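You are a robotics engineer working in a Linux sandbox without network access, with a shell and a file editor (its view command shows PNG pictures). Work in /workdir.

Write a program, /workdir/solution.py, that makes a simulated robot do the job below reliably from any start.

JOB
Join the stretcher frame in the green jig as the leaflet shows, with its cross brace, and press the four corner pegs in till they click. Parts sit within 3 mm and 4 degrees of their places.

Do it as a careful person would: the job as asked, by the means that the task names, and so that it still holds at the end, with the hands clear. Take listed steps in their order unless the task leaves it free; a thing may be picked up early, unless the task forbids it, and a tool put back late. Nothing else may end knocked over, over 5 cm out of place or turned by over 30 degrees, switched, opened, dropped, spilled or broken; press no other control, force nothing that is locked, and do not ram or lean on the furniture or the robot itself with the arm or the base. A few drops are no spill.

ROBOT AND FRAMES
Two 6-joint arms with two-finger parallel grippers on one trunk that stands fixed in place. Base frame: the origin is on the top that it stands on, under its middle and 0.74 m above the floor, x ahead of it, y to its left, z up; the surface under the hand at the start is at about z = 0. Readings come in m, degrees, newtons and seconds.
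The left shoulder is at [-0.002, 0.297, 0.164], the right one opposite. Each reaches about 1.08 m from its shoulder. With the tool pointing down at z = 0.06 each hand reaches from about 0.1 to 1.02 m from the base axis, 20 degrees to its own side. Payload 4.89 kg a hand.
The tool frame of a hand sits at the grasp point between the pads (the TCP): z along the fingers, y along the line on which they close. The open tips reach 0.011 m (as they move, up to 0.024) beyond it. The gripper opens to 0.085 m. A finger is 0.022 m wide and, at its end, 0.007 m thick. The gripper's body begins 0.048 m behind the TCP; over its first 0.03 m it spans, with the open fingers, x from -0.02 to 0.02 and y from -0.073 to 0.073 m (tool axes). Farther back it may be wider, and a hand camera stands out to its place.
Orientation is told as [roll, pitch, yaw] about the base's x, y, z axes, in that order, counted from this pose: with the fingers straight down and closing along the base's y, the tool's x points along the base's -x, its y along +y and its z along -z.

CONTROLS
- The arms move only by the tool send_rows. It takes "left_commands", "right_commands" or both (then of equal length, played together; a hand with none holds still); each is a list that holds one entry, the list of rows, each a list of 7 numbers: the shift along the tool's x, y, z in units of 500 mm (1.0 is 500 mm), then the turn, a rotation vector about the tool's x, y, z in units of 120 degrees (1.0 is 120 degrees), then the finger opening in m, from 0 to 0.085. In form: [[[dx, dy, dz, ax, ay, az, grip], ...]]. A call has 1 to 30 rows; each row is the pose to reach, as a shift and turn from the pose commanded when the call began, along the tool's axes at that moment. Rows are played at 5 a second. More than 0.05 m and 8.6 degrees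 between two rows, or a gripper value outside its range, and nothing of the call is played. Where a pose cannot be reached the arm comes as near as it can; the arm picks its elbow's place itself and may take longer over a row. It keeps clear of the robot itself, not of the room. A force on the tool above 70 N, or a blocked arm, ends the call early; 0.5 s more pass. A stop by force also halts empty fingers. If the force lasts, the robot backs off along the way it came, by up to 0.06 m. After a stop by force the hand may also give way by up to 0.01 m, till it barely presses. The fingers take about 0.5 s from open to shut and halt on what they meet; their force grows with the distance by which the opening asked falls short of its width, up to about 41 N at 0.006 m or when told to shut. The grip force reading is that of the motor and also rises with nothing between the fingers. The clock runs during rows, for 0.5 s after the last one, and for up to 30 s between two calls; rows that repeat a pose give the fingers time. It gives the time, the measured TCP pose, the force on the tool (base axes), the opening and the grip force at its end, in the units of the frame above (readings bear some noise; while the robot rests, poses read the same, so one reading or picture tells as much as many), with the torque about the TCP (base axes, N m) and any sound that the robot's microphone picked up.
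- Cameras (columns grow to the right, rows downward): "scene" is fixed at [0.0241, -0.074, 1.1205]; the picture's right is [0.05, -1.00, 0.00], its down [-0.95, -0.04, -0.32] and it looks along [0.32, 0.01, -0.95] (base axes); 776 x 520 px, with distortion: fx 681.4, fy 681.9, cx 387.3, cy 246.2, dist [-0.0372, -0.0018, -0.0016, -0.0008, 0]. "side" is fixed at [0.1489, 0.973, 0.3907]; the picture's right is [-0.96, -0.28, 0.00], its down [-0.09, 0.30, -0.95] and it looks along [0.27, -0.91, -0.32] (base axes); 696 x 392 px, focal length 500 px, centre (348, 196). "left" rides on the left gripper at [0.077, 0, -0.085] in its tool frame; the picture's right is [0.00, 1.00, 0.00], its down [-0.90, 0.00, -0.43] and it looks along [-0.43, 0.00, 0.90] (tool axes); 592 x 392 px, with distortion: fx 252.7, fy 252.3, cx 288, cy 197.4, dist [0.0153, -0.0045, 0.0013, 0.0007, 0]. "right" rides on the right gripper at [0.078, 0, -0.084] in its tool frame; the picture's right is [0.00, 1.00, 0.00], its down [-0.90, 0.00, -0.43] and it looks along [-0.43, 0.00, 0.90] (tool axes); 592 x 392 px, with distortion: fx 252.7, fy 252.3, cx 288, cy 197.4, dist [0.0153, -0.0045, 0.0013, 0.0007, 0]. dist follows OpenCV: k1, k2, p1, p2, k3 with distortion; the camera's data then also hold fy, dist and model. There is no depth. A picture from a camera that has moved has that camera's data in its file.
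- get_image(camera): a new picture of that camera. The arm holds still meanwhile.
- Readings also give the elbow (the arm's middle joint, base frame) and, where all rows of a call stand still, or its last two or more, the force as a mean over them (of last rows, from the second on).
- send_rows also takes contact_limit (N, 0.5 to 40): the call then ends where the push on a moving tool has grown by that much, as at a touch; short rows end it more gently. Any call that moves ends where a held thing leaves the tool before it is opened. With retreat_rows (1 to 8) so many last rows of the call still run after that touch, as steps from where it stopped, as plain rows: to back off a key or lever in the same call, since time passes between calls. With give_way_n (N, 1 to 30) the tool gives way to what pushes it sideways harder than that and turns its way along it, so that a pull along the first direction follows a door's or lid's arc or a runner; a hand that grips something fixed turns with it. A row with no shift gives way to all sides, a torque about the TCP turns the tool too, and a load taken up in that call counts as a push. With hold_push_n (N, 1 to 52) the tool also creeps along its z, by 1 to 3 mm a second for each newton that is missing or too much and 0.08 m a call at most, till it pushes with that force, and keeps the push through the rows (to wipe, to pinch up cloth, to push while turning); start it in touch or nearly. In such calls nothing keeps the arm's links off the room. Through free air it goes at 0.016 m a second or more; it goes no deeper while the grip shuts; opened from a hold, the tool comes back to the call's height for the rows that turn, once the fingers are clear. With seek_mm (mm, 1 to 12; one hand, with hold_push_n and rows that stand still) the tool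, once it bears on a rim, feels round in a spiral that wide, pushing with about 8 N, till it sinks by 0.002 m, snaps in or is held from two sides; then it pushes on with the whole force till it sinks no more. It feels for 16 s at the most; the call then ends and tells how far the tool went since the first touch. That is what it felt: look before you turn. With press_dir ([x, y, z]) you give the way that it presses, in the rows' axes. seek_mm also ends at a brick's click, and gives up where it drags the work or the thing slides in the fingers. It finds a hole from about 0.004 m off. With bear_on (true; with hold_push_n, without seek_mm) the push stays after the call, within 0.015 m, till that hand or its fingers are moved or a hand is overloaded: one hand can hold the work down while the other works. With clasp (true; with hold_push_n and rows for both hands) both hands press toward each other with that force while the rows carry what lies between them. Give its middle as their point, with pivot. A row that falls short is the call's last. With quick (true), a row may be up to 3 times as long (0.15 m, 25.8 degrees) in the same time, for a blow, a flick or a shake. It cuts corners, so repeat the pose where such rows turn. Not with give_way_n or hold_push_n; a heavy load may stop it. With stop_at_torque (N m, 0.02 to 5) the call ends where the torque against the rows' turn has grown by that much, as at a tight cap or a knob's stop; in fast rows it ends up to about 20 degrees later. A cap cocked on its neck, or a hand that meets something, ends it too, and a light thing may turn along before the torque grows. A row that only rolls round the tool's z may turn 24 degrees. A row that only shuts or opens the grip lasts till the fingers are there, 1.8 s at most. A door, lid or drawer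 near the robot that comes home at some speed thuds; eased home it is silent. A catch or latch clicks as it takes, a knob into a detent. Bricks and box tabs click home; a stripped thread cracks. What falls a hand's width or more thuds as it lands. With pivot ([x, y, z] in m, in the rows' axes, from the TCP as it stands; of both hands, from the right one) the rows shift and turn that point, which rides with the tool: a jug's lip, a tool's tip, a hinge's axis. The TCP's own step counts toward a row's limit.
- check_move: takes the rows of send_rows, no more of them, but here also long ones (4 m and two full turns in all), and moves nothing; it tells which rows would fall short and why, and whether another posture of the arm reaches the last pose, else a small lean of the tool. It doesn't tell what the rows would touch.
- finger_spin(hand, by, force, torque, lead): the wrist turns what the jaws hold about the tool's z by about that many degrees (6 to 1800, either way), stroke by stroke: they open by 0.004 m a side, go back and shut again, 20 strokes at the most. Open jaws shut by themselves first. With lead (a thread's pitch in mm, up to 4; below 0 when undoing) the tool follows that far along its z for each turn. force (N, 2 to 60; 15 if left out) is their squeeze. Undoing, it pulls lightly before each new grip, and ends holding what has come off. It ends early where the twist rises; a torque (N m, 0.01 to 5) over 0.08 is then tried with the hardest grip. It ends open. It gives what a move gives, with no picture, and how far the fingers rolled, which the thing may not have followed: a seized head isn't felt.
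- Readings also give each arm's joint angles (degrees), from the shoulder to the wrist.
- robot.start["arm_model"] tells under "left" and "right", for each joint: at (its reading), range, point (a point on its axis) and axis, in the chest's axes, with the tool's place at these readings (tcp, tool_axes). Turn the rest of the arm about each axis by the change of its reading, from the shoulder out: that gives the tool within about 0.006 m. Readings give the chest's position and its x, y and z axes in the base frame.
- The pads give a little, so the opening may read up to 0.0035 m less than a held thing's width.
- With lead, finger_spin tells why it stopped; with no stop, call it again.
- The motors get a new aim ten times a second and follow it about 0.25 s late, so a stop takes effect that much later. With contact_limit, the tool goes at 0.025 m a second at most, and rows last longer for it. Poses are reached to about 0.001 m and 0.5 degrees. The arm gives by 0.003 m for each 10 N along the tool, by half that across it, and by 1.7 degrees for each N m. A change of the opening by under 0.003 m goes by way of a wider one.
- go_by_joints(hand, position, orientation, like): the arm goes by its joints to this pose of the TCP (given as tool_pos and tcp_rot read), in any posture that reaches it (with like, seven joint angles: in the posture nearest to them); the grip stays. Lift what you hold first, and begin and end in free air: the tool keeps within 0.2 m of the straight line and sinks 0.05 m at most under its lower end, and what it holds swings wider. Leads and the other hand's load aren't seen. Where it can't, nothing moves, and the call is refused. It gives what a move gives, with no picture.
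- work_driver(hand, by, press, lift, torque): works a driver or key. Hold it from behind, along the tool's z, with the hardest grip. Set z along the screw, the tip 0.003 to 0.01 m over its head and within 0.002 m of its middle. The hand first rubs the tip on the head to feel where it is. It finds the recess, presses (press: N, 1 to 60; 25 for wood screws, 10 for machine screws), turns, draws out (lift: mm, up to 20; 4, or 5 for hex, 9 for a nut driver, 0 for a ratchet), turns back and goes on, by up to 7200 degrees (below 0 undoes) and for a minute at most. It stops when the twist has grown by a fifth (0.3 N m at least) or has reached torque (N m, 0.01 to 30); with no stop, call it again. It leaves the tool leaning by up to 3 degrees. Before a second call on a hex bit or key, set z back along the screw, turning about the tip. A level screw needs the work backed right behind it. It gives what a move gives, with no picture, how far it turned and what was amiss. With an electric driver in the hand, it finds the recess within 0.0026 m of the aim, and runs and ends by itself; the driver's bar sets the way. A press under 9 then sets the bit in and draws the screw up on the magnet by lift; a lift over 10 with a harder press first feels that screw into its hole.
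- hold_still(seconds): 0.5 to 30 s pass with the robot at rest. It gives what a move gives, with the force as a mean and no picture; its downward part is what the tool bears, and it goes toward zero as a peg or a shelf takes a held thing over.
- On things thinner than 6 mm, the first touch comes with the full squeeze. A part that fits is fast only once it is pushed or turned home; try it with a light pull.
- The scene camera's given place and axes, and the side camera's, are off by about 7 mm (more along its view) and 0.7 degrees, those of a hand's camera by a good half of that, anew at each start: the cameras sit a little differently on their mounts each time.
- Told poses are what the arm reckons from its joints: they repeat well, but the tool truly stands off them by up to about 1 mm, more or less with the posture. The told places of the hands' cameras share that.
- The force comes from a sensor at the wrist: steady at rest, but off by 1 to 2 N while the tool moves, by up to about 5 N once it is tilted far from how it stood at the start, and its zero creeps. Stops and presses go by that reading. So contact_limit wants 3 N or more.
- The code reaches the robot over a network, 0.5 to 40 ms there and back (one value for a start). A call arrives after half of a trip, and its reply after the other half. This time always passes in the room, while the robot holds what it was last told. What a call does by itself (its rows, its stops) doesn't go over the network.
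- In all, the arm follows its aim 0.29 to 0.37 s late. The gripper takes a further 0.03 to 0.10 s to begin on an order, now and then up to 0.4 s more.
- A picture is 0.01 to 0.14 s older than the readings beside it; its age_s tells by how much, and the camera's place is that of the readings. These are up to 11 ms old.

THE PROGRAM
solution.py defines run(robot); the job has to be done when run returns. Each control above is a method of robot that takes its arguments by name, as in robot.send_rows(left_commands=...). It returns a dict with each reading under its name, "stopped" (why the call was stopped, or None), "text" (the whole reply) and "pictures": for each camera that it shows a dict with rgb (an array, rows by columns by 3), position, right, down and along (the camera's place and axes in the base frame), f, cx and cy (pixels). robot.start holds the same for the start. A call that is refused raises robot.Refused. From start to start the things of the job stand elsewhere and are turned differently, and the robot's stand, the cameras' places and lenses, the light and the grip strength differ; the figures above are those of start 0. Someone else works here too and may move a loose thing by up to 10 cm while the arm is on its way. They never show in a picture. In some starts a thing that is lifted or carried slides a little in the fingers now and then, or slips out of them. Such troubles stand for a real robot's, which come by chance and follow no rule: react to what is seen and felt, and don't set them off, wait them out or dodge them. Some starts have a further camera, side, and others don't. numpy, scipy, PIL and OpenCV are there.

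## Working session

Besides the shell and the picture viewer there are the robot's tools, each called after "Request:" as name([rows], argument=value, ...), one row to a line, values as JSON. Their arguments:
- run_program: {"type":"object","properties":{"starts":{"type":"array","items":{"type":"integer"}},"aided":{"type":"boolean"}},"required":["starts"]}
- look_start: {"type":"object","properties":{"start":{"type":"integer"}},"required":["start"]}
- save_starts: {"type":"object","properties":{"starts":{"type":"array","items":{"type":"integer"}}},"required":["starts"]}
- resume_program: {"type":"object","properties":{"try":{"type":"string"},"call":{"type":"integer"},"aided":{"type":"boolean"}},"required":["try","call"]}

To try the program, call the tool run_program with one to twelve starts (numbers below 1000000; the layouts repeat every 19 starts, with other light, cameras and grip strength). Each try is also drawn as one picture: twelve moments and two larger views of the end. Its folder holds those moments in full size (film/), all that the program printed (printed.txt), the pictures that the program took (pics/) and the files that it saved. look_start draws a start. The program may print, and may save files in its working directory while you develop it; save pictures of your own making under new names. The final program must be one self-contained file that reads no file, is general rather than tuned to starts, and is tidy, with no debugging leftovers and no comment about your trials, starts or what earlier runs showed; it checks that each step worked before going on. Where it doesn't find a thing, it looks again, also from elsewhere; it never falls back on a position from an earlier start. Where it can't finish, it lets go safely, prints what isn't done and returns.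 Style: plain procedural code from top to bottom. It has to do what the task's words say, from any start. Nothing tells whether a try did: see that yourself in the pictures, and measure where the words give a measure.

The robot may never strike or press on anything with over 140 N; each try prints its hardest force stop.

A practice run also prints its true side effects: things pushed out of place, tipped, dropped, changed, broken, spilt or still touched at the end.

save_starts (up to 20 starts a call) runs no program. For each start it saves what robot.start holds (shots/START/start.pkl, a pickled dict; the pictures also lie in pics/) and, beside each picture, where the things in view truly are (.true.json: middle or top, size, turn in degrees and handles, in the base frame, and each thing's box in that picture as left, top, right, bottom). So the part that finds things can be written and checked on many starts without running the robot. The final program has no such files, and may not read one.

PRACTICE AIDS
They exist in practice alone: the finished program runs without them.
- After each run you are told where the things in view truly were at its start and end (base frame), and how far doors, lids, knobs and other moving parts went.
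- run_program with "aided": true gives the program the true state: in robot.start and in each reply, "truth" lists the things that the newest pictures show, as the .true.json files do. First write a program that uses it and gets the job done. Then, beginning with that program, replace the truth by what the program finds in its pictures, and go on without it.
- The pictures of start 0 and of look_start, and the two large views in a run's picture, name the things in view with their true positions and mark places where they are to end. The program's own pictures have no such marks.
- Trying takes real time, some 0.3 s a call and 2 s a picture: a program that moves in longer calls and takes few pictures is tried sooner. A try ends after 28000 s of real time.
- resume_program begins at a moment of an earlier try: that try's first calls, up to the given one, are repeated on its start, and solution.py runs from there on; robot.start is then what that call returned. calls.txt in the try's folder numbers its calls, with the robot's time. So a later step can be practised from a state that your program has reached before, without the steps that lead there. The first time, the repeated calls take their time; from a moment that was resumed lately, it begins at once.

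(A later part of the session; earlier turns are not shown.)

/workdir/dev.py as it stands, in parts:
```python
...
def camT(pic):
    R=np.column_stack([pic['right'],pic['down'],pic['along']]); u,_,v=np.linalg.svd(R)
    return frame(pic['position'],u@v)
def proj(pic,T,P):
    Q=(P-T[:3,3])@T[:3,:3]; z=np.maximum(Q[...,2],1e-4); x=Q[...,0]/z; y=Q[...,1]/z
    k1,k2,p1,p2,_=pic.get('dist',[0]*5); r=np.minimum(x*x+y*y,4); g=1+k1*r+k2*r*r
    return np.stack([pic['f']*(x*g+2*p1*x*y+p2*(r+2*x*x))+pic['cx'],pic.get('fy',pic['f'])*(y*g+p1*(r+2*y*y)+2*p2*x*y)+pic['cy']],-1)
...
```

```bash
cd /workdir; cat src/p2_arms.py; cat base.py; cat dev.py
```

```text
# ---------------------------------------------------------------- the arms
# A posture is six joint angles: pan, shoulder, elbow and three of the wrist. The right arm is
# the mirror image of the left one.

ARM_BASE = np.array([0.06, 0.42, 0.1638])
UPPER_ARM, FOREARM, WRIST_OFFSET, WRIST_LINK, TOOL_LENGTH = 0.425, 0.392, 0.134, 0.1, 0.242
JOINT_LOW = np.array([-165, -90, 12, -62, 22, -170])
JOINT_HIGH = np.array([165, 105, 156, 268, 158, 170])
MIRROR = {"left": np.eye(4), "right": np.diag([1.0, -1.0, 1.0, 1.0])}
UP = np.array([0.0, 0.0, 1.0])
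CAMERA_IN_TOOL = np.array([0.077, 0.0, -0.085])
RESTING = np.array([-8.0, -12.0, 104.0, 92.0, 90.0, 0.0])
FOLDED = np.array([70.0, 0.0, 30.0, 30.0, 90.0, 0.0])
ROOM_MARGIN, ARM_MARGIN = 0.015, 0.02


def pan_axes(pan):
    """The level directions in which the arm reaches and in which its shoulder stands out."""
    sine, cosine, zero = np.sin(pan), np.cos(pan), np.zeros_like(pan)
    return np.stack([cosine, -sine, zero], axis=-1), np.stack([-sine, -cosine, zero], axis=-1)


def arm_links(hand, postures):
    """For each posture: the tool's pose, and the links as (start, end, radius)."""
    pan, shoulder, elbow, bend, twist, roll = np.radians(np.atleast_2d(postures)).T[:, :, None]
    out, side = pan_axes(pan[:, 0])
    lean = shoulder + elbow - bend
    base = np.broadcast_to(ARM_BASE, out.shape)
    knee = base + UPPER_ARM * (np.sin(shoulder) * out + np.cos(shoulder) * UP)
    wrist = knee + FOREARM * (np.sin(shoulder + elbow) * out + np.cos(shoulder + elbow) * UP)
    link = np.cos(lean) * out - np.sin(lean) * UP
    z = np.cos(twist) * side - np.sin(twist) * (np.cos(lean) * UP + np.sin(lean) * out)
    x = np.sin(roll) * np.cross(z, link) - np.cos(roll) * link
    bend_point = wrist + WRIST_OFFSET * side
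    twist_point = bend_point + WRIST_LINK * link
    tool = np.tile(np.eye(4), (len(out), 1, 1))
    tool[:, :3] = np.stack([x, np.cross(z, x), z, twist_point + TOOL_LENGTH * z], axis=-1)
    links = [(base - 0.13 * UP, base + 0.02 * UP, 0.07), (base, base + 0.145 * side, 0.062),
             (base + 0.138 * side, knee + 0.138 * side, 0.052),
             (knee + 0.015 * side, knee + 0.145 * side, 0.062),
             (knee + 0.007 * side, wrist + 0.007 * side, 0.046), (wrist - 0.008 * side, bend_point, 0.047),
             (bend_point - 0.015 * link, twist_point, 0.045),
             (twist_point - 0.015 * z, twist_point + 0.15 * z, 0.042)]
    flip = np.diag(MIRROR[hand])[:3]
    return MIRROR[hand] @ tool @ MIRROR[hand], [(a * flip, b * flip, radius) for a, b, radius in links]


def postures_for(hand, tools):
    """The elbow-up posture for each pose of the tool; NaN where there is none within the limits."""
    tools = MIRROR[hand] @ np.reshape(tools, (-1, 4, 4)) @ MIRROR[hand]
    x, z = tools[:, :3, 0], tools[:, :3, 2]
    reach = tools[:, :3, 3] - TOOL_LENGTH * z - ARM_BASE
    with np.errstate(invalid="ignore"):
        pan = np.arctan2(-reach[:, 1], reach[:, 0]) - np.arcsin(WRIST_OFFSET / length(reach[:, :2]))
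        out, side = pan_axes(pan)
        lean = np.arctan2(-np.sum(z * out, axis=1), -z[:, 2])
        link = np.cos(lean)[:, None] * out - np.sin(lean)[:, None] * UP
        wrist = reach - WRIST_LINK * link
        far, high = np.sum(wrist * out, axis=1), wrist[:, 2]
        elbow = np.arccos((far ** 2 + high ** 2 - UPPER_ARM ** 2 - FOREARM ** 2) / (2 * UPPER_ARM * FOREARM))
        shoulder = np.arctan2(far, high) - np.arctan2(FOREARM * np.sin(elbow), UPPER_ARM + FOREARM * np.cos(elbow))
        twist = np.arccos(np.sum(z * side, axis=1))
        roll = np.arctan2(np.sum(x * np.cross(z, link), axis=1), -np.sum(x * link, axis=1))
    return np.degrees(np.stack([pan, shoulder, elbow, shoulder + elbow - lean, twist, roll], axis=1))


def within_limits(postures):
    return ((postures >= JOINT_LOW) & (postures <= JOINT_HIGH)).all(axis=-1)


def arm_spheres(hand, postures, opening):
    """Spheres that cover the arm and its gripper: centres, radii and the number of each one's link."""
    tools, links = arm_links(hand, postures)
    centres, radii, numbers = [], [], []
    for number, (start, end, radius) in enumerate(links):
        count = int(length(end[0] - start[0]) / 0.045) + 2
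        centres.append(start[:, None] + (end - start)[:, None] * np.linspace(0, 1, count)[:, None])
        radii += [radius] * count
        numbers += [number] * count
    half, tip = opening / 2, fingertip_reach(opening)
    gripper = [(0, 0, -0.068, 0.028), (0.045, 0, -0.11, 0.022), (0.083, 0, -0.098, 0.024)]
    for side in (-1, 1):
        gripper += [(0, side * (half + 0.004), tip - 0.010, 0.013), (0, side * (half + 0.008), tip - 0.03, 0.016),
                    (0, side * (half * 0.6 + 0.026), -0.05, 0.025)]
    centres.append(apply(tools, np.array(gripper)[:, :3]))
    radii += [sphere[3] for sphere in gripper]
    numbers += [len(links)] * len(gripper)
    return np.concatenate(centres, axis=1), np.array(radii), np.array(numbers)


def sphere_gaps(centres, radii, other_centres, other_radii):
    squares = (np.sum(centres ** 2, axis=-1)[..., :, None] + np.sum(other_centres ** 2, axis=-1)[..., None, :]
               - 2 * centres @ np.swapaxes(other_centres, -1, -2))
    return (np.sqrt(np.maximum(squares, 0)) - radii[:, None] - other_radii).min(axis=(-1, -2))


def distance_to_room(world, points):
    """Distance from each point to the walls, the leaflet and the post between the arms."""
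    walls = np.minimum(points[..., 1] - world.right_wall, world.far_wall - points[..., 0])
    sheet = box((0, 0.2), world.leaflet_half_width, (0, LEAFLET_HEIGHT))
    leaflet = box_distance(apply(inverse(world.leaflet @ turn("y", LEAFLET_LEAN)), points), sheet[None])
    foot = box_distance(points, box((-0.13, 0.07), 0.045, (0, 0.12))[None])
    pole = box_distance(apply(turn("y", 15), points), box((-0.05, 0.04), 0.03, (0, 1.2))[None])
    return np.minimum(np.minimum(walls, leaflet), np.minimum(foot, pole))


def load_spheres(world, hand, tools):
    """Spheres round the part that the hand holds."""
    shape = world.held[hand].shape
    along = np.linspace(shape.bounds[0, 0] + 0.008, shape.bounds[1, 0] - 0.008, 1 if shape is PEG else 9)
    centres = apply(tools @ world.held[hand].pose, [(x, 0, 0) for x in along])
    return centres, np.full(len(along), 0.018)


def spare_room(world, hand, postures, other_posture=None, opening=None):
    """For each posture, by how much the arm stays clear of everything beyond the margins.

    The fingers and their load are left to finger_room as far as the things on the table go.
    """
    postures = np.atleast_2d(postures)
    valid = ~np.isnan(postures).any(axis=1)
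    postures = np.where(valid[:, None], postures, RESTING)
    other = OTHER[hand]
    opening = world.opening[hand] if opening is None else opening
    centres, radii, numbers = arm_spheres(hand, postures, opening)
    moving, tool_end, lower_arm = numbers >= 2, numbers >= 6, numbers <= 2
    bulky = moving & (radii > 0.02)
    others = arm_spheres(other, posture(world, other) if other_posture is None else other_posture,
                         world.opening[other])
    gaps = [(distance_to_room(world, centres[:, moving]) - radii[moving]).min(axis=1) - ROOM_MARGIN,
            (centres[:, bulky, 2] - radii[bulky]).min(axis=1) - 0.045,
            sphere_gaps(centres[:, tool_end], radii[tool_end], centres[:, lower_arm], radii[lower_arm]) - ARM_MARGIN,
            sphere_gaps(centres[:, numbers == 8], radii[numbers == 8], centres[:, numbers == 4], radii[numbers == 4])
            - ARM_MARGIN,
            sphere_gaps(centres, radii, others[0], others[1]) - ARM_MARGIN,
            np.minimum(postures - JOINT_LOW, JOINT_HIGH - postures).min(axis=1) * 0.004]
    if world.held[hand]:
        load, load_radii = load_spheres(world, hand, arm_links(hand, postures)[0])
        gaps += [(distance_to_room(world, load) - load_radii).min(axis=1) - 0.003,
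                 sphere_gaps(load, load_radii, centres[:, numbers <= 4], radii[numbers <= 4]) - 0.005,
                 sphere_gaps(load, load_radii, others[0], others[1]) - 0.005]
    return np.where(valid, np.min(gaps, axis=0), -1.0)


def travel_room(world, hand, postures):
    """Like spare_room, with the fingers and their load kept well above the table's things."""
    tools = arm_links(hand, postures)[0]
    half, tip = world.opening[hand] / 2 + 0.008, fingertip_reach(world.opening[hand])
    low = apply(tools, [(x, y, tip) for x in (-0.011, 0.011) for y in (-half, half)])[..., 2].min(axis=1)
    if world.held[hand]:
        low = np.minimum(low, load_spheres(world, hand, tools)[0][..., 2].min(axis=1) - 0.016)
    return np.minimum(spare_room(world, hand, postures), low - 0.068)


# ---------------------------------------------------------------- moving

def tool_pose(world, hand):
    rotation = Rotation.from_euler("xyz", world.readings[hand + "_tcp_rot"], degrees=True).as_matrix()
    return pose(world.readings[hand + "_tool_pos"], rotation) @ DOWN


def posture(world, hand):
    return postures_for(hand, tool_pose(world, hand))[0]


def finger_gap(world, hand):
    return world.readings[hand + "_finger_gap"]


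def as_rows(world, hand, tools):
    back = inverse(tool_pose(world, hand))
    scale = np.array([0.5] * 3 + [np.radians(120)] * 3)
    return {hand + "_commands": [[(to_twist(back @ tool) / scale).tolist() + [world.opening[hand]] for tool in tools]]}


def play(world, hand, tools, **options):
    """Moves the tool through the poses and lets it settle. Tells whether it was stopped."""
    tools = list(tools) + [tools[-1]] * 2
    while tools:
        count = len(tools) if len(tools) <= 20 else 18
        world.readings = world.robot.send_rows(**as_rows(world, hand, tools[:count]), **options)
        world.heard += str(world.readings.get("heard", ""))
        if world.readings["stopped"]:
            return True
        tools = tools[count:]
    return False


def poses_between(start, goal, step=0.04):
    distance, angle = apart(start, goal)
    count = int(max(distance / step, angle / 7)) + 1
    twist = to_twist(inverse(start) @ goal)
    return [start @ from_twist(twist * k / count) for k in range(1, count + 1)]


def move_straight(world, hand, goal, step=0.04, **options):
    return play(world, hand, poses_between(tool_pose(world, hand), goal, step), **options)


def move_exactly(world, hand, goal):
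    """A short straight move, corrected till the readings agree with the goal."""
    for _ in range(3):
        distance, angle = apart(tool_pose(world, hand), goal)
        if distance < 0.00025 and angle < 0.12:
            break
        if move_straight(world, hand, goal, step=0.02):
            raise Setback("a short move was stopped")


def set_opening(world, hand, opening):
    world.opening[hand] = float(opening)
    play(world, hand, [tool_pose(world, hand)])


def postures_along(waypoints):
    legs = [np.linspace(a, b, int(np.abs(b - a).max() / 2.5) + 2)[1:] for a, b in zip(waypoints, waypoints[1:])]
    return np.concatenate([waypoints[:1]] + legs)


def find_route(world, hand, goal):
    """Postures that lead to the goal posture clear of everything, or None."""
    start = posture(world, hand)
    allowed = np.minimum(travel_room(world, hand, np.array([start, goal])), 0) - 0.002
    generator = np.random.default_rng(0)
    routes = [np.array([start, goal])]
    for spread, stops in ((6, 1), (15, 1), (15, 2), (30, 1), (30, 2), (45, 2)):
        between = np.linspace(start, goal, stops + 2)
        detours = generator.normal(0, spread, (60, stops + 2, 6)) * (1, 0.6, 1, 1, 0.4, 0.4)
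        detours[:, :, 3] += detours[:, :, 1] + detours[:, :, 2] - 0.6 * detours[:, :, 3]
        detours[:, [0, -1]] = 0
        group = between + detours
        clear = (travel_room(world, hand, group[:, 1:-1].reshape(-1, 6)) > 0).reshape(len(group), -1).all(axis=1)
        routes += sorted(group[clear], key=lambda route: length(np.diff(route, axis=0)).sum())
    for route in routes:
        postures = postures_along(route)
        from_ends = np.abs(postures[:, None] - route[[0, -1]]).max(axis=2)
        needed = np.minimum(allowed + from_ends * 0.0002, -0.002).min(axis=1)
        if (travel_room(world, hand, postures) >= needed).all():
            return postures
    return None


def follow_route(world, hand, postures):
    tools = arm_links(hand, postures)[0]
    kept = [tool_pose(world, hand)]
    for here, ahead in zip(tools, tools[1:]):
        distance, angle = apart(kept[-1], ahead)
        if distance > 0.045 or angle > 7.8:
            kept += poses_between(kept[-1], here, 0.046)
    kept += poses_between(kept[-1], tools[-1], 0.046)
    if play(world, hand, kept[1:]) or apart(tool_pose(world, hand), tools[-1])[0] > 0.006:
        raise Setback("the %s arm did not get through: %s" % (hand, world.readings["stopped"]))


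def go_to_posture(world, hand, goal):
    route = find_route(world, hand, goal)
    if route is None:
        raise Setback("there is no clear way for the %s arm" % hand)
    follow_route(world, hand, route)


def travel(world, hand, tool, then=()):
    """Takes the tool to a pose, after moving the other arm aside if it is in the way there or then."""
    postures = postures_for(hand, [tool, *then])
    other = OTHER[hand]
    best = spare_room(world, hand, postures, FOLDED).min()
    for aside in (None, RESTING, FOLDED):
        if spare_room(world, hand, postures, aside).min() < min(best, 0.01):
            continue
        if aside is not None:
            go_to_posture(world, other, aside)
        route = find_route(world, hand, postures[0])
        if route is not None:
            return follow_route(world, hand, route)
    raise Setback("there is no clear way for the %s arm" % hand)


import numpy as np, cv2, pickle
from scipy.spatial.transform import Rotation as Rot
np.set_printoptions(precision=4,suppress=True,linewidth=200)
R0 = np.diag([-1.0, 1.0, -1.0])
S = {'cmd':{}, 'grip':{}, 'log':[]}
def rpy(r,p,y): return Rot.from_euler('xyz',[r,p,y],degrees=True).as_matrix() @ R0
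def note(rep):
    S['last']=rep
    return rep
def pose(h):
    r=S['last']; return np.array(r[h+'_tool_pos'],float), rpy(*r[h+'_tcp_rot'])
def init(robot):
    note(robot.start)
    for h in ('left','right'):
        S['cmd'][h]=pose(h); S['grip'][h]=min(0.085,robot.start[h+'_finger_gap'])
def move(robot,h,p,R=None,grip=None,step=0.045,rest=0,**kw):
    if R is None: R=S['cmd'][h][1]
    if p is None: p=S['cmd'][h][0]
    if grip is None: grip=S['grip'][h]
    S['grip'][h]=grip
    for _ in range(20):
        p0,Rc=S['cmd'][h]
        d=Rc.T@(np.array(p)-p0); w=Rot.from_matrix(Rc.T@R).as_rotvec()
        n=max(1,int(np.ceil(max(np.linalg.norm(d)/step,np.degrees(np.linalg.norm(w))/8.0))))
        ks=[min(k,n) for k in range(1,n+rest+1)][:30]
        rows=[list(d*k/n/0.5)+list(np.degrees(w)*k/n/120)+[grip] for k in ks]
        rep=note(robot.send_rows(**{h+'_commands':[[[float(x) for x in r] for r in rows]]},**kw))
        f=ks[-1]/n
        S['cmd'][h]=(p0+Rc@d*f, Rc@Rot.from_rotvec(w*f).as_matrix())
        if rep['stopped']:
            print('STOP',rep['stopped']); S['cmd'][h]=pose(h)
        if f==1 or rep['stopped']: return rep
def err(h,tag=''):
    p,R=pose(h); pc,Rc=S['cmd'][h]
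    print(tag,h,'t',S['last']['t'],'pos',p,'err mm',(p-pc)*1000,'deg',np.degrees(Rot.from_matrix(R@Rc.T).as_rotvec()).round(2),'F',S['last'][h+'_ft_force'],'gap',S['last'][h+'_finger_gap'],S['last'][h+'_grip_force'])
def snap(robot,h,tag=''):
    r=robot.get_image(camera=h)
    S['log'].append(dict(tag=tag,cam=h,pic=r['pictures'][h],rd={k:v for k,v in S['last'].items() if k not in('pictures',)},truth=r.get('truth')))
    return r['pictures'][h]
def save(): pickle.dump(S['log'],open('log.pkl','wb'))
def camlook(h,target,dist,yaw,pitch=0,roll=0):
    R=rpy(0,0,yaw)@Rot.from_euler('yx',[pitch,roll],degrees=True).as_matrix()
    d=R@np.array([-0.26,0,0.966])
    return np.array(target)-d*dist-R@np.array([0.077,0,-0.085]),R
import numpy as np, cv2, pickle
from scipy.spatial.transform import Rotation as Rot
np.set_printoptions(precision=4,suppress=True,linewidth=200)
R0 = np.diag([-1.0, 1.0, -1.0])
def rpy(r,p,y): return Rot.from_euler('xyz',[r,p,y],degrees=True).as_matrix() @ R0
def frame(p,R):
    T=np.eye(4); T[:3,:3]=R; T[:3,3]=p; return T
def camT(pic):
    R=np.column_stack([pic['right'],pic['down'],pic['along']]); u,_,v=np.linalg.svd(R)
    return frame(pic['position'],u@v)
def proj(pic,T,P):
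    Q=(P-T[:3,3])@T[:3,:3]; z=np.maximum(Q[...,2],1e-4); x=Q[...,0]/z; y=Q[...,1]/z
    k1,k2,p1,p2,_=pic.get('dist',[0]*5); r=np.minimum(x*x+y*y,4); g=1+k1*r+k2*r*r
    return np.stack([pic['f']*(x*g+2*p1*x*y+p2*(r+2*x*x))+pic['cx'],pic.get('fy',pic['f'])*(y*g+p1*(r+2*y*y)+2*p2*x*y)+pic['cy']],-1)
def rect(pic,T,F,xr,yr,res):
    X,Y=np.meshgrid(np.arange(*xr,res),np.arange(*yr,res)); P=np.stack([X,Y,0*X],-1)@F[:3,:3].T+F[:3,3]
    uv=proj(pic,T,P).astype(np.float32)
    return cv2.remap(pic['rgb'][:,:,::-1].copy(),uv[...,0],uv[...,1],cv2.INTER_CUBIC)
```

```bash
cd /workdir; cat geo.py; ls shots/0 shots/0/pics; cat shots/0/pics/000_scene.json; cat shots/0/pics/000_scene.true.json | head -80
```

```text
from dev import *
from scipy.optimize import least_squares
from scipy.ndimage import map_coordinates
L=pickle.load(open('tmp/log18.pkl','rb'))
def seg(a,b,n):
    a=np.array(a,float);b=np.array(b,float); t=(np.arange(n)+0.5)/n*0.8+0.1
    return a+t[:,None]*(b-a), np.tile((b-a)/np.linalg.norm(b-a),(n,1))
def rectedges(x0,x1,y0,y1,z,nx,ny):
    return [seg((x0,y0,z),(x1,y0,z),nx),seg((x0,y1,z),(x1,y1,z),nx),seg((x0,y0,z),(x0,y1,z),ny),seg((x1,y0,z),(x1,y1,z),ny)]
def circ(c,r,n=12):
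    a=np.arange(n)*2*np.pi/n
    return np.array(c)+r*np.c_[np.cos(a),np.sin(a),0*a], np.c_[-np.sin(a),np.cos(a),0*a]
def pack(E,B): return np.vstack([e[0] for e in E]),np.vstack([e[1] for e in E]),np.array(B,float).reshape(-1,2,3)
def jig(g):
    E=rectedges(-g['jl'],g['jl'],-g['jw'],g['jw'],0,20,20); B=[((-g['jl'],-g['jw'],-.014),(g['jl'],g['jw'],0))]
    for sx in(-1,1):
        for sy in(-1,1):
            for (x,y,a,b) in ((g['ax'],g['ay'],g['bl'],g['bw']),(g['ax'],g['iy'],g['bl'],g['bw']),(g['ex'],g['ey'],g['ew'],g['el'])):
                x*=sx;y*=sy
                E+=rectedges(x-a,x+a,y-b,y+b,g['bh'],3 if a>b else 2,2 if a>b else 3); B.append(((x-a,y-b,0),(x+a,y+b,g['bh'])))
                E+=rectedges(x-a,x+a,y-b,y+b,0,3 if a>b else 2,2 if a>b else 3)
    return pack(E,B)
def longb(g):
    l,w,s,n,h,m=g['ll'],g['lw'],g['ls'],g['ln'],0.009,g['lm']
    E=rectedges(-s,-n,-w,w,h,8,3)+rectedges(n,s,-w,w,h,8,3)
    for k in(-1,1):
        E+=[seg((k*s,-w,m),(k*l,-w,m),3),seg((k*s,w,m),(k*l,w,m),3),seg((k*l,-w,m),(k*l,w,m),3),circ((k*g['lh'],0,m),g['lr']),seg((-n,k*w,g['lm2']),(n,k*w,g['lm2']),2)]
    return pack(E,[((-l,-w,-h),(l,w,m)),((-s,-w,-h),(-n,w,h)),((n,-w,-h),(s,w,h))])
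def shortb(g):
    l,w,h=g['sl'],g['sw'],0.009
    return pack(rectedges(-l,l,-w,w,h,16,4)+[circ((k*g['sh'],0,h),g['sr']) for k in(-1,1)],[((-l,-w,0),(l,w,h))])
def hidden(P,c,B):
    d=c-P; d[np.abs(d)<1e-9]=1e-9
    t0=(B[None,:,0]+2e-4-P[:,None])/d[:,None]; t1=(B[None,:,1]-2e-4-P[:,None])/d[:,None]
    a=np.minimum(t0,t1).max(-1); b=np.maximum(t0,t1).min(-1)
    return ((a<b)&(b>0)&(a<1)).any(1)
def se3(v): return frame(v[:3],Rot.from_rotvec(v[3:]).as_matrix())
g0=dict(jl=.15,jw=.125,ax=.08,ay=.1075,iy=.0635,bl=.011,bw=.006,ex=.133,ey=.0855,ew=.006,el=.011,bh=.012,ll=.127,lw=.016,ls=.094,ln=.012,lm=0,lm2=0,lh=.111,lr=.004,sl=.1015,sw=.016,sh=.0855,sr=.004)
keys=list(g0)
objs=[(jig,frame([.268,.094,.028],Rot.from_euler('z',-2,degrees=True).as_matrix()),list(range(12))+list(range(21,27))),
 (longb,frame([.309,.3,.023],np.eye(3)),range(12,17)),(longb,frame([.309,.368,.023],np.eye(3)),range(12,17)),
 (shortb,frame([.309,-.172,.023],np.eye(3)),range(27,32)),(shortb,frame([.309,-.104,.023],np.eye(3)),range(27,32))]
import sys
MODE=sys.argv[1]
def base(l):
    T=camT(l['pic'])
    if MODE=='tool':
        h=l['cam']; Tt=frame(l['rd'][h+'_tool_pos'],rpy(*l['rd'][h+'_tcp_rot']))
        l0=[x for x in L if x['cam']==h][0]; T0=frame(l0['rd'][h+'_tool_pos'],rpy(*l0['rd'][h+'_tcp_rot']))
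        return Tt@np.linalg.inv(T0)@camT(l0['pic'])
    return T
BT=[base(l) for l in L]
IM=[cv2.GaussianBlur(l['pic']['rgb'].astype(np.float32),(0,0),0.7) for l in L]
nv=len(L)
def unpack(x):
    he={'left':se3(x[:6]),'right':se3(x[6:12])}; g=dict(zip(keys,np.array(list(g0.values()))+x[12:12+len(keys)]))
    o=12+len(keys); To=[]
    for k,ob in enumerate(objs):
        v=x[o+4*k:o+4*k+4]; To.append(ob[1]@se3([v[0],v[1],v[2],0,0,v[3]]))
    o+=4*len(objs)
    Tc=[BT[i]@he[L[i]['cam']]@se3(x[o+6*i:o+6*i+6]) for i in range(nv)]
    return g,To,Tc
n0=12+len(keys)+4*len(objs); x=np.zeros(n0+6*nv)
for it,rng in enumerate((12,8,6,4,3,2,2,2)):
    g,To,Tc=unpack(x); obs=[]
    for k,(fn,_,vs) in enumerate(objs):
        P,D,B=fn(g)
        for i in vs:
            pic=L[i]['pic']; T=np.linalg.inv(To[k])@Tc[i]
            uv=proj(pic,T,P); t=proj(pic,T,P+D*1e-3)-uv; t/=np.linalg.norm(t,axis=1)[:,None]+1e-9; n=np.c_[-t[:,1],t[:,0]]
            ok=~hidden(P,T[:3,3],B)&(uv[:,0]>8)&(uv[:,0]<584)&(uv[:,1]>8)&(uv[:,1]<384)&((uv[:,1]<228)|((uv[:,1]<340)&(abs(uv[:,0]-288)<75)))&(((P-T[:3,3])@T[:3,2])>0.03)
            s=np.arange(-rng-.5,rng+.51,0.25)
            q=uv[:,None,None]+s[None,:,None,None]*n[:,None,None]+np.array([-.7,0,.7])[None,None,:,None]*t[:,None,None]
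            pr=np.stack([map_coordinates(IM[i][...,c],[q[...,1],q[...,0]],order=1,mode='nearest').mean(-1) for c in range(3)],-1)
            gr=np.linalg.norm(pr[:,4:]-pr[:,:-4],axis=-1); ss=s[2:-2]
            j=(gr*np.exp(-.5*(ss/rng)**2)).argmax(1); ar=np.arange(len(P))
            w=np.clip(gr-0.7*gr[ar,j][:,None],0,None)*(abs(ss[None]-ss[j][:,None])<1.6); off=(w*ss).sum(1)/(w.sum(1)+1e-9)
            ok&=(gr[ar,j]>5)&(j>0)&(j<len(ss)-1)
            obs.append((k,i,np.where(ok)[0],(uv+off[:,None]*n)[ok],n[ok]))
    def res(x):
        g,To,Tc=unpack(x); M=[o[0](g)[0] for o in objs]; r=[]
        for k,i,ix,uv,n in obs:
            r.append(((proj(L[i]['pic'],np.linalg.inv(To[k])@Tc[i],M[k][ix])-uv)*n).sum(1))
        pv=x[n0:].reshape(-1,6)/np.array([5e-4]*3+[2e-3]*3)*(1 if it>3 else 10)
        pg=x[12:12+len(keys)]/(0.003 if it>0 else 0.0001)
        return np.concatenate(r),np.concatenate([pv.ravel(),pg,x[:12]/0.02])
    for _ in range(3):
        r,p=res(x); J=np.array([(np.concatenate(res(x+1e-6*e))-np.concatenate([r,p]))/1e-6 for e in np.eye(len(x))]).T if _==0 else J
        w=np.concatenate([1/np.sqrt(1+(r/(rng/6))**2),np.ones(len(p))])
        x=x-np.linalg.lstsq(J*w[:,None],np.concatenate([r,p])*w,rcond=None)[0]
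    print(it,len(r),np.median(abs(r)).round(3))
g,To,Tc=unpack(x)
print({k:round(float(v)*1000,2) for k,v in g.items()}); print(x[:6]*1000,x[6:12]*1000)
for T in To: print(T[:3,3],np.degrees(np.arctan2(T[1,0],T[0,0])))
pv=x[n0:].reshape(-1,6)*1000; print(pv[list(range(17))+list(range(21,32))].std(0))
pickle.dump((g,To,Tc),open('tmp/geo.pkl','wb'))
ims=[]
for k,i in((0,0),(0,8),(1,12),(3,27)):
    im=cv2.resize(L[i]['pic']['rgb'][:260,:,::-1],None,fx=2.5,fy=2.5,interpolation=cv2.INTER_CUBIC)[:,350:1150].copy()
    P,D,B=objs[k][0](g); T=np.linalg.inv(To[k])@Tc[i]
    for u in proj(L[i]['pic'],T,P[~hidden(P,T[:3,3],B)]): cv2.circle(im,(int((u[0]+.5)*2.5-350),int((u[1]+.5)*2.5)),1,(0,0,255),-1)
    ims.append(im)
cv2.imwrite('tmp/a.png',np.vstack([np.hstack(ims[:2]),np.hstack(ims[2:])]))
shots/0:
pics
start.pkl

shots/0/pics:
000_left.json
000_left.png
000_left.true.json
000_right.json
000_right.png
000_right.true.json
000_scene.json
000_scene.png
000_scene.true.json
000_side.json
000_side.png
000_side.true.json
{"position": [0.0241, -0.074, 1.1205], "right": [0.0463, -0.9989, 0.0], "down": [-0.9473, -0.0439, -0.3174], "along": [0.317, 0.0147, -0.9483], "f": 681.4, "cx": 387.3, "cy": 246.2, "fy": 681.9, "dist": [-0.0372, -0.0018, -0.0016, -0.0008, 0], "model": "radial", "age_s": 0.064}{"time_s": 0.0, "things": [{"name": "stretcher jig", "centre": [0.359, 0.048, 0.028], "size": [0.3, 0.25, 0.028], "yaw": -90.0, "tilt": 0, "foot_top_z": [0.014, 0.042], "box": [233, 190, 419, 338]}, {"name": "long stretcher bar", "centre": [0.359, 0.25, 0.023], "size": [0.254, 0.032, 0.018], "yaw": 0.0, "tilt": 0, "foot_top_z": [0.014, 0.032], "box": [193, 190, 231, 331]}, {"name": "short stretcher bar", "centre": [0.337, -0.227, 0.023], "size": [0.203, 0.032, 0.018], "yaw": -158.0, "tilt": 0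, "foot_top_z": [0.014, 0.032], "box": [459, 224, 522, 340]}, {"name": "long stretcher bar", "centre": [0.292, 0.309, 0.023], "size": [0.254, 0.032, 0.018], "yaw": 178.0, "tilt": 0, "foot_top_z": [0.014, 0.032], "box": [150, 223, 196, 369]}, {"name": "short stretcher bar", "centre": [0.451, -0.409, 0.009], "size": [0.203, 0.032, 0.018], "yaw": 165.0, "tilt": 0, "foot_top_z": [0.0, 0.018], "box": [569, 172, 612, 281]}, {"name": "cross brace", "centre": [0.428, 0.478, 0.011], "size": [0.203, 0.022, 0.018], "yaw": -6.0, "tilt": 90, "foot_top_z": [0.0, 0.022], "box": [70, 163, 111, 273]}, {"name": "corner peg", "centre": [0.536, -0.336, 0.014], "size": [0.016, 0.016, 0.027], "yaw": -52.0, "tilt": 0, "foot_top_z": [0.0, 0.027], "box": [544, 172, 555, 184]}, {"name": "corner peg", "centre": [0.174, -0.255, 0.014], "size": [0.016, 0.016, 0.027], "yaw": -154.0, "tilt": 0, "foot_top_z": [0.0, 0.027], "box": [501, 374, 511, 384]}, {"name": "corner peg", "centre": [0.171, -0.176, 0.014], "size": [0.016, 0.016, 0.027], "yaw": -147.0, "tilt": 0, "foot_top_z": [0.0, 0.027], "box": [452, 373, 463, 384]}, {"name": "corner peg", "centre": [0.306, -0.393, 0.014], "size": [0.016, 0.016, 0.027], "yaw": -133.0, "tilt": 0, "foot_top_z": [0.0, 0.027], "box": [581, 298, 592, 308]}, {"name": "stretcher leaflet", "centre": [0.632, 0.051, 0.133], "size": [0.42, 0.193, 0.265], "yaw": -91.0, "tilt": 0, "foot_top_z": [0.0, 0.265], "box": [195, 6, 467, 180]}, {"name": "stretcher work board", "centre": [0.359, 0.048, 0.016], "size": [0.8, 0.31, 0.032], "yaw": -90.0, "tilt": 0, "foot_top_z": [0.0, 0.032], "box": [97, 173, 564, 362]}]}
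```

```bash
cd /workdir; cat > tmp/mont.py <<'E'
import pickle,cv2,numpy as np,sys
ims=[]
for s in map(int,sys.argv[1:]):
    st=pickle.load(open(f'shots/{s}/start.pkl','rb'))
    im=st['pictures']['scene']['rgb'][:,:,::-1].copy(); cv2.putText(im,str(s),(10,30),0,1,(0,0,255),2); ims.append(im)
rows=[np.hstack(ims[i:i+2]) for i in range(0,len(ims),2)]
cv2.imwrite('tmp/a.png',np.vstack(rows))
E
python3 tmp/mont.py 0 3 5 12
```

```text
(no output)
```

View /workdir/tmp/a.png

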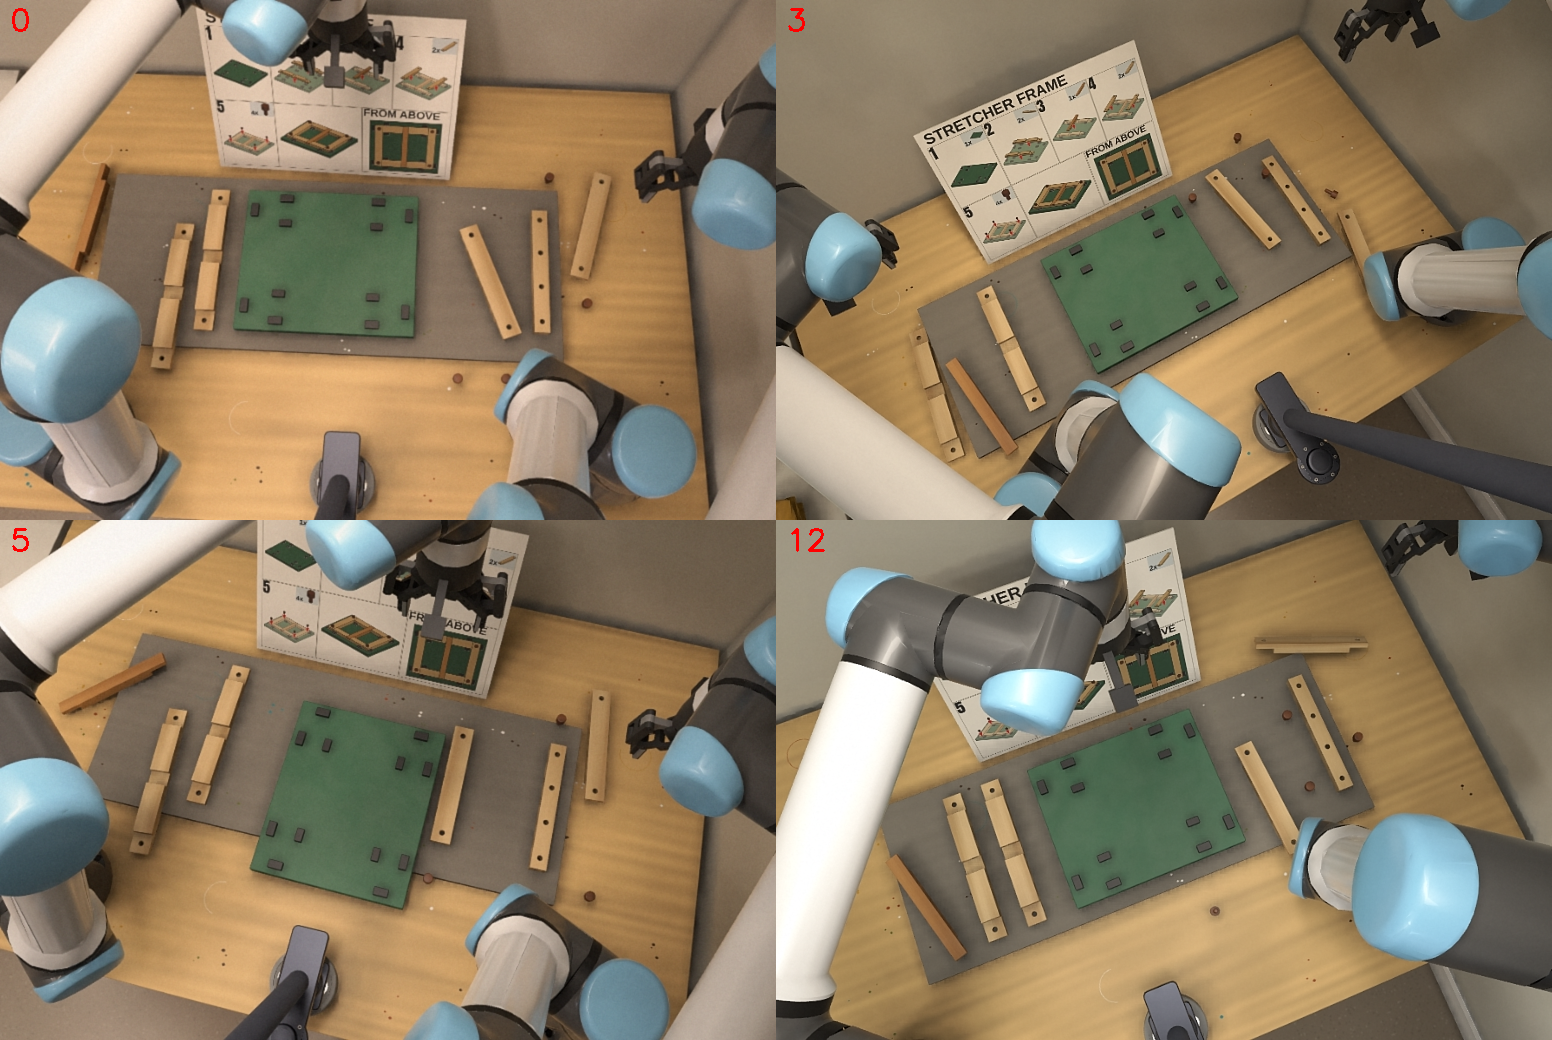

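```bash
cd /workdir; python3 - <<'E'
import pickle,cv2,numpy as np
L=pickle.load(open('tmp/log18.pkl','rb'))
ims=[L[i]['pic']['rgb'][:,:,::-1].copy() for i in (0,2,8,12,17,18,27,32,34)]
cv2.imwrite('tmp/a.png',np.vstack([np.hstack(ims[i:i+3]) for i in (0,3,6)]))
L=pickle.load(open('tmp/log18b.pkl','rb'))
print([(i,l['tag']) for i,l in enumerate(L)])
ims=[L[i]['pic']['rgb'][:,:,::-1].copy() for i in (0,1,2,3,10,11,16,17,18)]
cv2.imwrite('tmp/b.png',np.vstack([np.hstack(ims[i:i+3]) for i in (0,3,6)]))
E
```

```text
[(0, 'grip'), (1, 'held'), (2, 'above'), (3, 'placed'), (4, 'grip'), (5, 'held'), (6, 'above'), (7, 'placed'), (8, 'grip'), (9, 'held'), (10, 'above'), (11, 'placed'), (12, 'grip'), (13, 'held'), (14, 'above'), (15, 'placed'), (16, 'pegat'), (17, 'pegheld'), (18, 'pegabove'), (19, 'pegin'), (20, 'pegdone'), (21, 'pegat'), (22, 'pegheld'), (23, 'pegabove'), (24, 'pegin'), (25, 'pegdone')]
```

View /workdir/tmp/a.png

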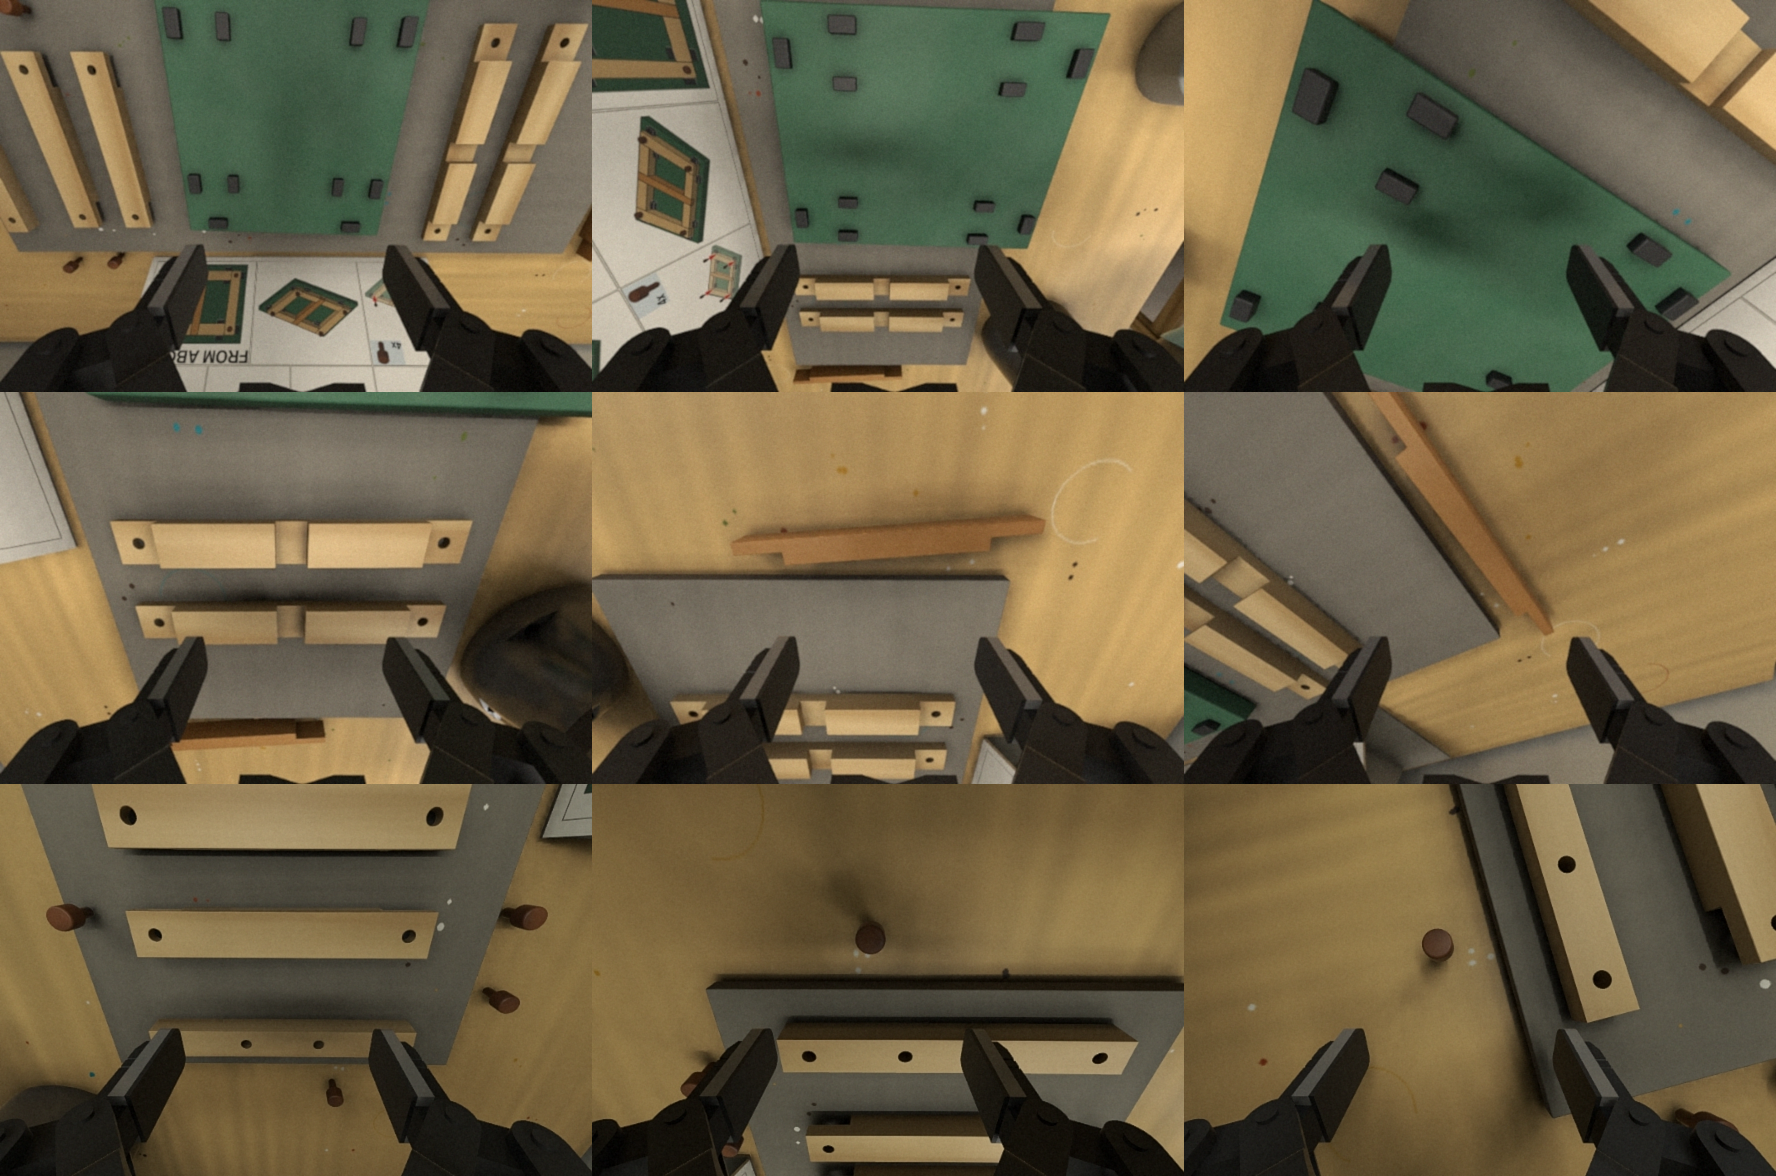

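View /workdir/tmp/b.png

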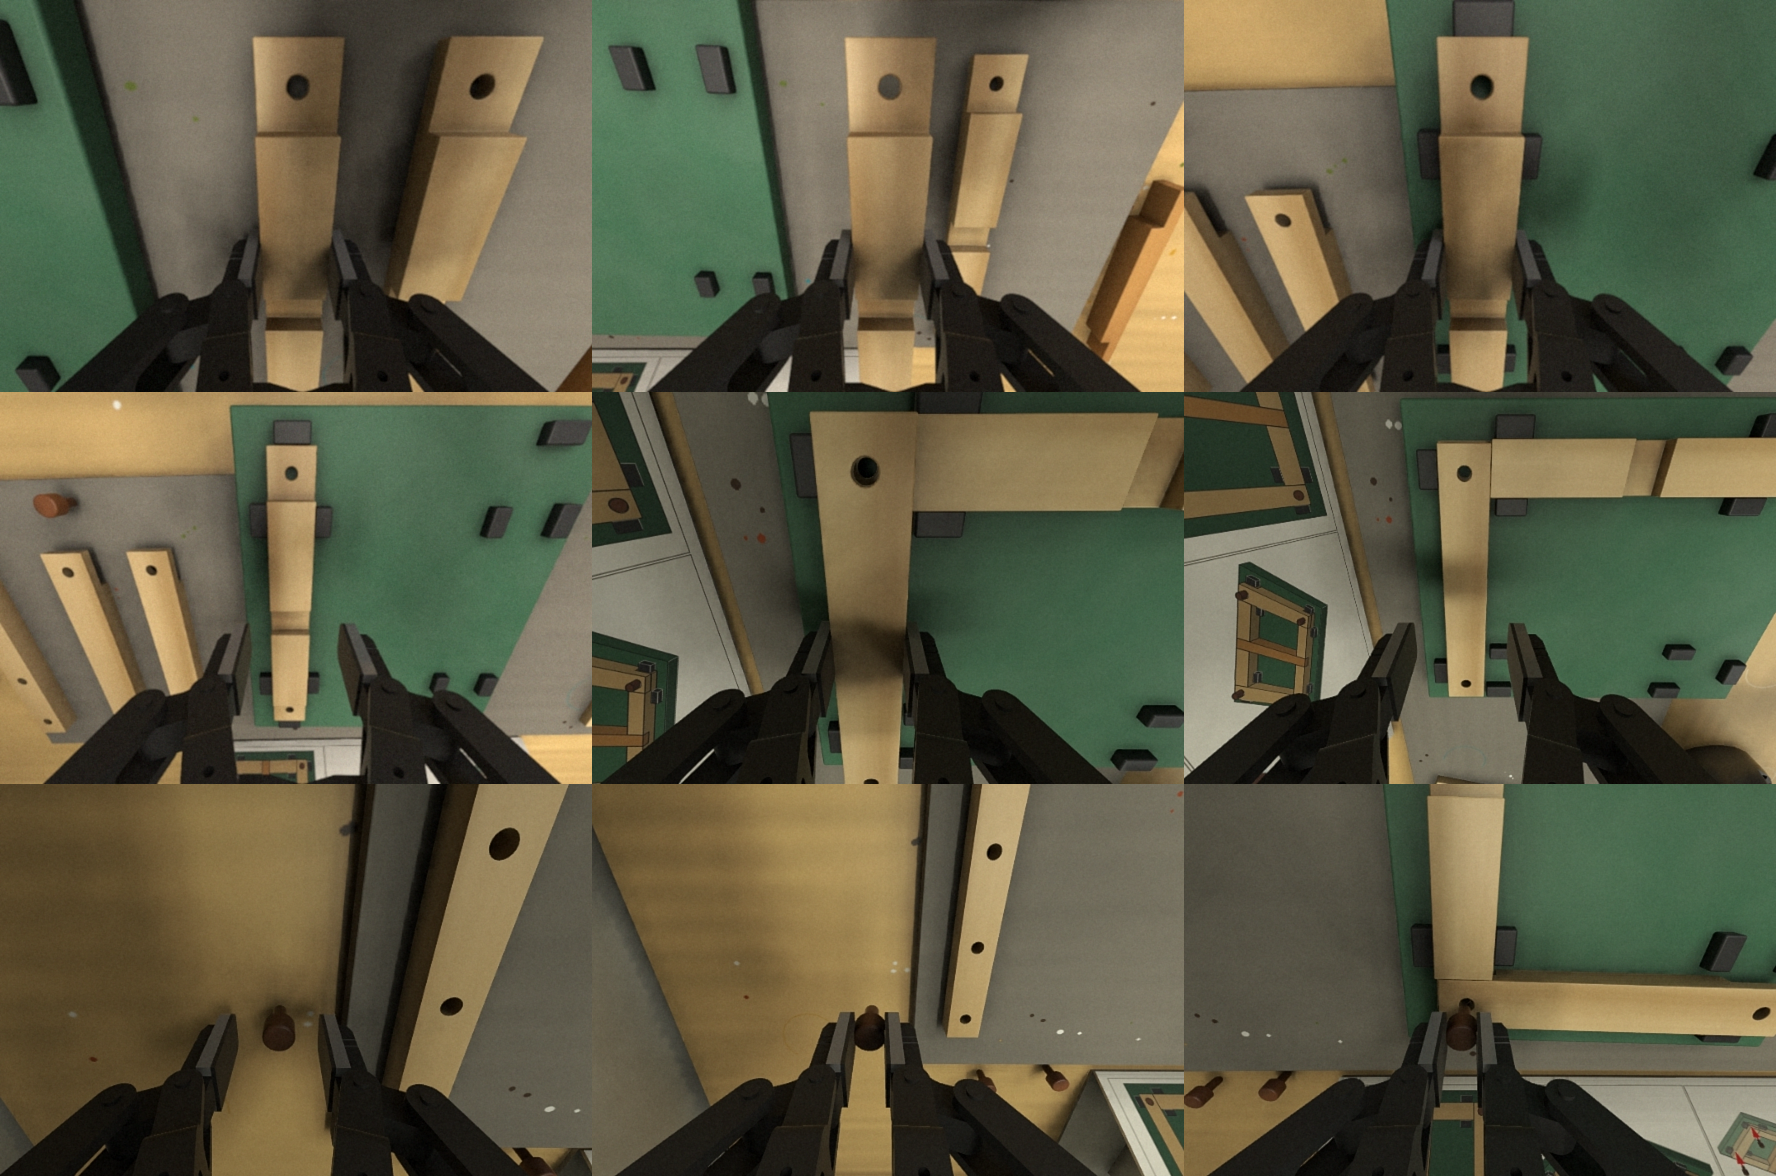

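```bash
cd /workdir; python3 - <<'E'
import json,glob,numpy as np,pickle
from dev import *
for s in range(19):
    T={}
    for f in glob.glob(f'shots/{s}/pics/*.true.json'):
        for t in json.load(open(f))['things']: T[(t['name'],tuple(t['centre']))]=t
    g=lambda n:[t for t in T.values() if t['name']==n]
    b=g('stretcher work board')[0]; l=g('stretcher leaflet')[0]; j=g('stretcher jig')[0]
    st=pickle.load(open(f'shots/{s}/start.pkl','rb')); p=st['pictures']['scene']; C=camT(p)
    def col(P):
        uv=proj(p,C,np.array(P,float)).round().astype(int); 
        if not(3<uv[0]<p['rgb'].shape[1]-3 and 3<uv[1]<p['rgb'].shape[0]-3): return None
        return np.median(p['rgb'][uv[1]-2:uv[1]+3,uv[0]-2:uv[0]+3].reshape(-1,3),0).astype(int)
    bc=np.array(b['centre'])
    print(s,'board',b['centre'][:2],b['yaw'],'leaf',(np.array(l['centre'])-bc)[:2].round(3),l['yaw'],l['size'],'jig',(np.array(j['centre'])-bc)[:2].round(3),j['yaw'],'cams',list(st['pictures']),p['position'],len(T))
    print('    jig',col(j['centre']),'board',col(bc+[0.14,-0.25,0]),'table',col(bc+[-0.2,0,-0.016]),'L',st['left_tool_pos'],st['left_tcp_rot'],'R',st['right_tool_pos'],st['right_tcp_rot'])
E
```

```text
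0 board [0.359, 0.048] -90.0 leaf [0.273 0.003] -91.0 [0.42, 0.193, 0.265] jig [0. 0.] -90.0 cams ['scene', 'right', 'left', 'side'] [ 0.0241 -0.074   1.1205] 12
    jig [ 81 104  75] board [122 104  87] table [228 176 116] L [0.5606, 0.0169, 0.3084] [0.0, 0.0, 0.0] R [0.3653, -0.4258, 0.3534] [0.0, 0.0, 0.0]
1 board [0.309, 0.098] -90.0 leaf [0.273 0.011] -90.0 [0.42, 0.193, 0.265] jig [0. 0.] -90.0 cams ['scene', 'right', 'left', 'side'] [ 0.3305 -0.0075  1.1545] 12
    jig [73 93 68] board [103  91  76] table [180 139  88] L [0.5578, 0.0588, 0.2644] [0.0, 0.0, 0.0] R [0.4205, -0.3712, 0.3129] [0.0, 0.0, 0.0]
2 board [0.359, 0.048] -90.0 leaf [0.273 0.014] -89.0 [0.42, 0.193, 0.265] jig [0. 0.] -90.0 cams ['scene', 'right', 'left', 'side'] [ 0.0254 -0.0906  1.1302] 12
    jig [58 78 54] board [85 75 60] table [168 133  82] L [0.4742, -0.0319, 0.2599] [-0.1, 0.0, 0.1] R [0.4016, -0.4635, 0.3358] [0.0, 0.0, 0.0]Traceback (most recent call last):
  File "<stdin>", line 8, in <module>
IndexError: list index out of range
```

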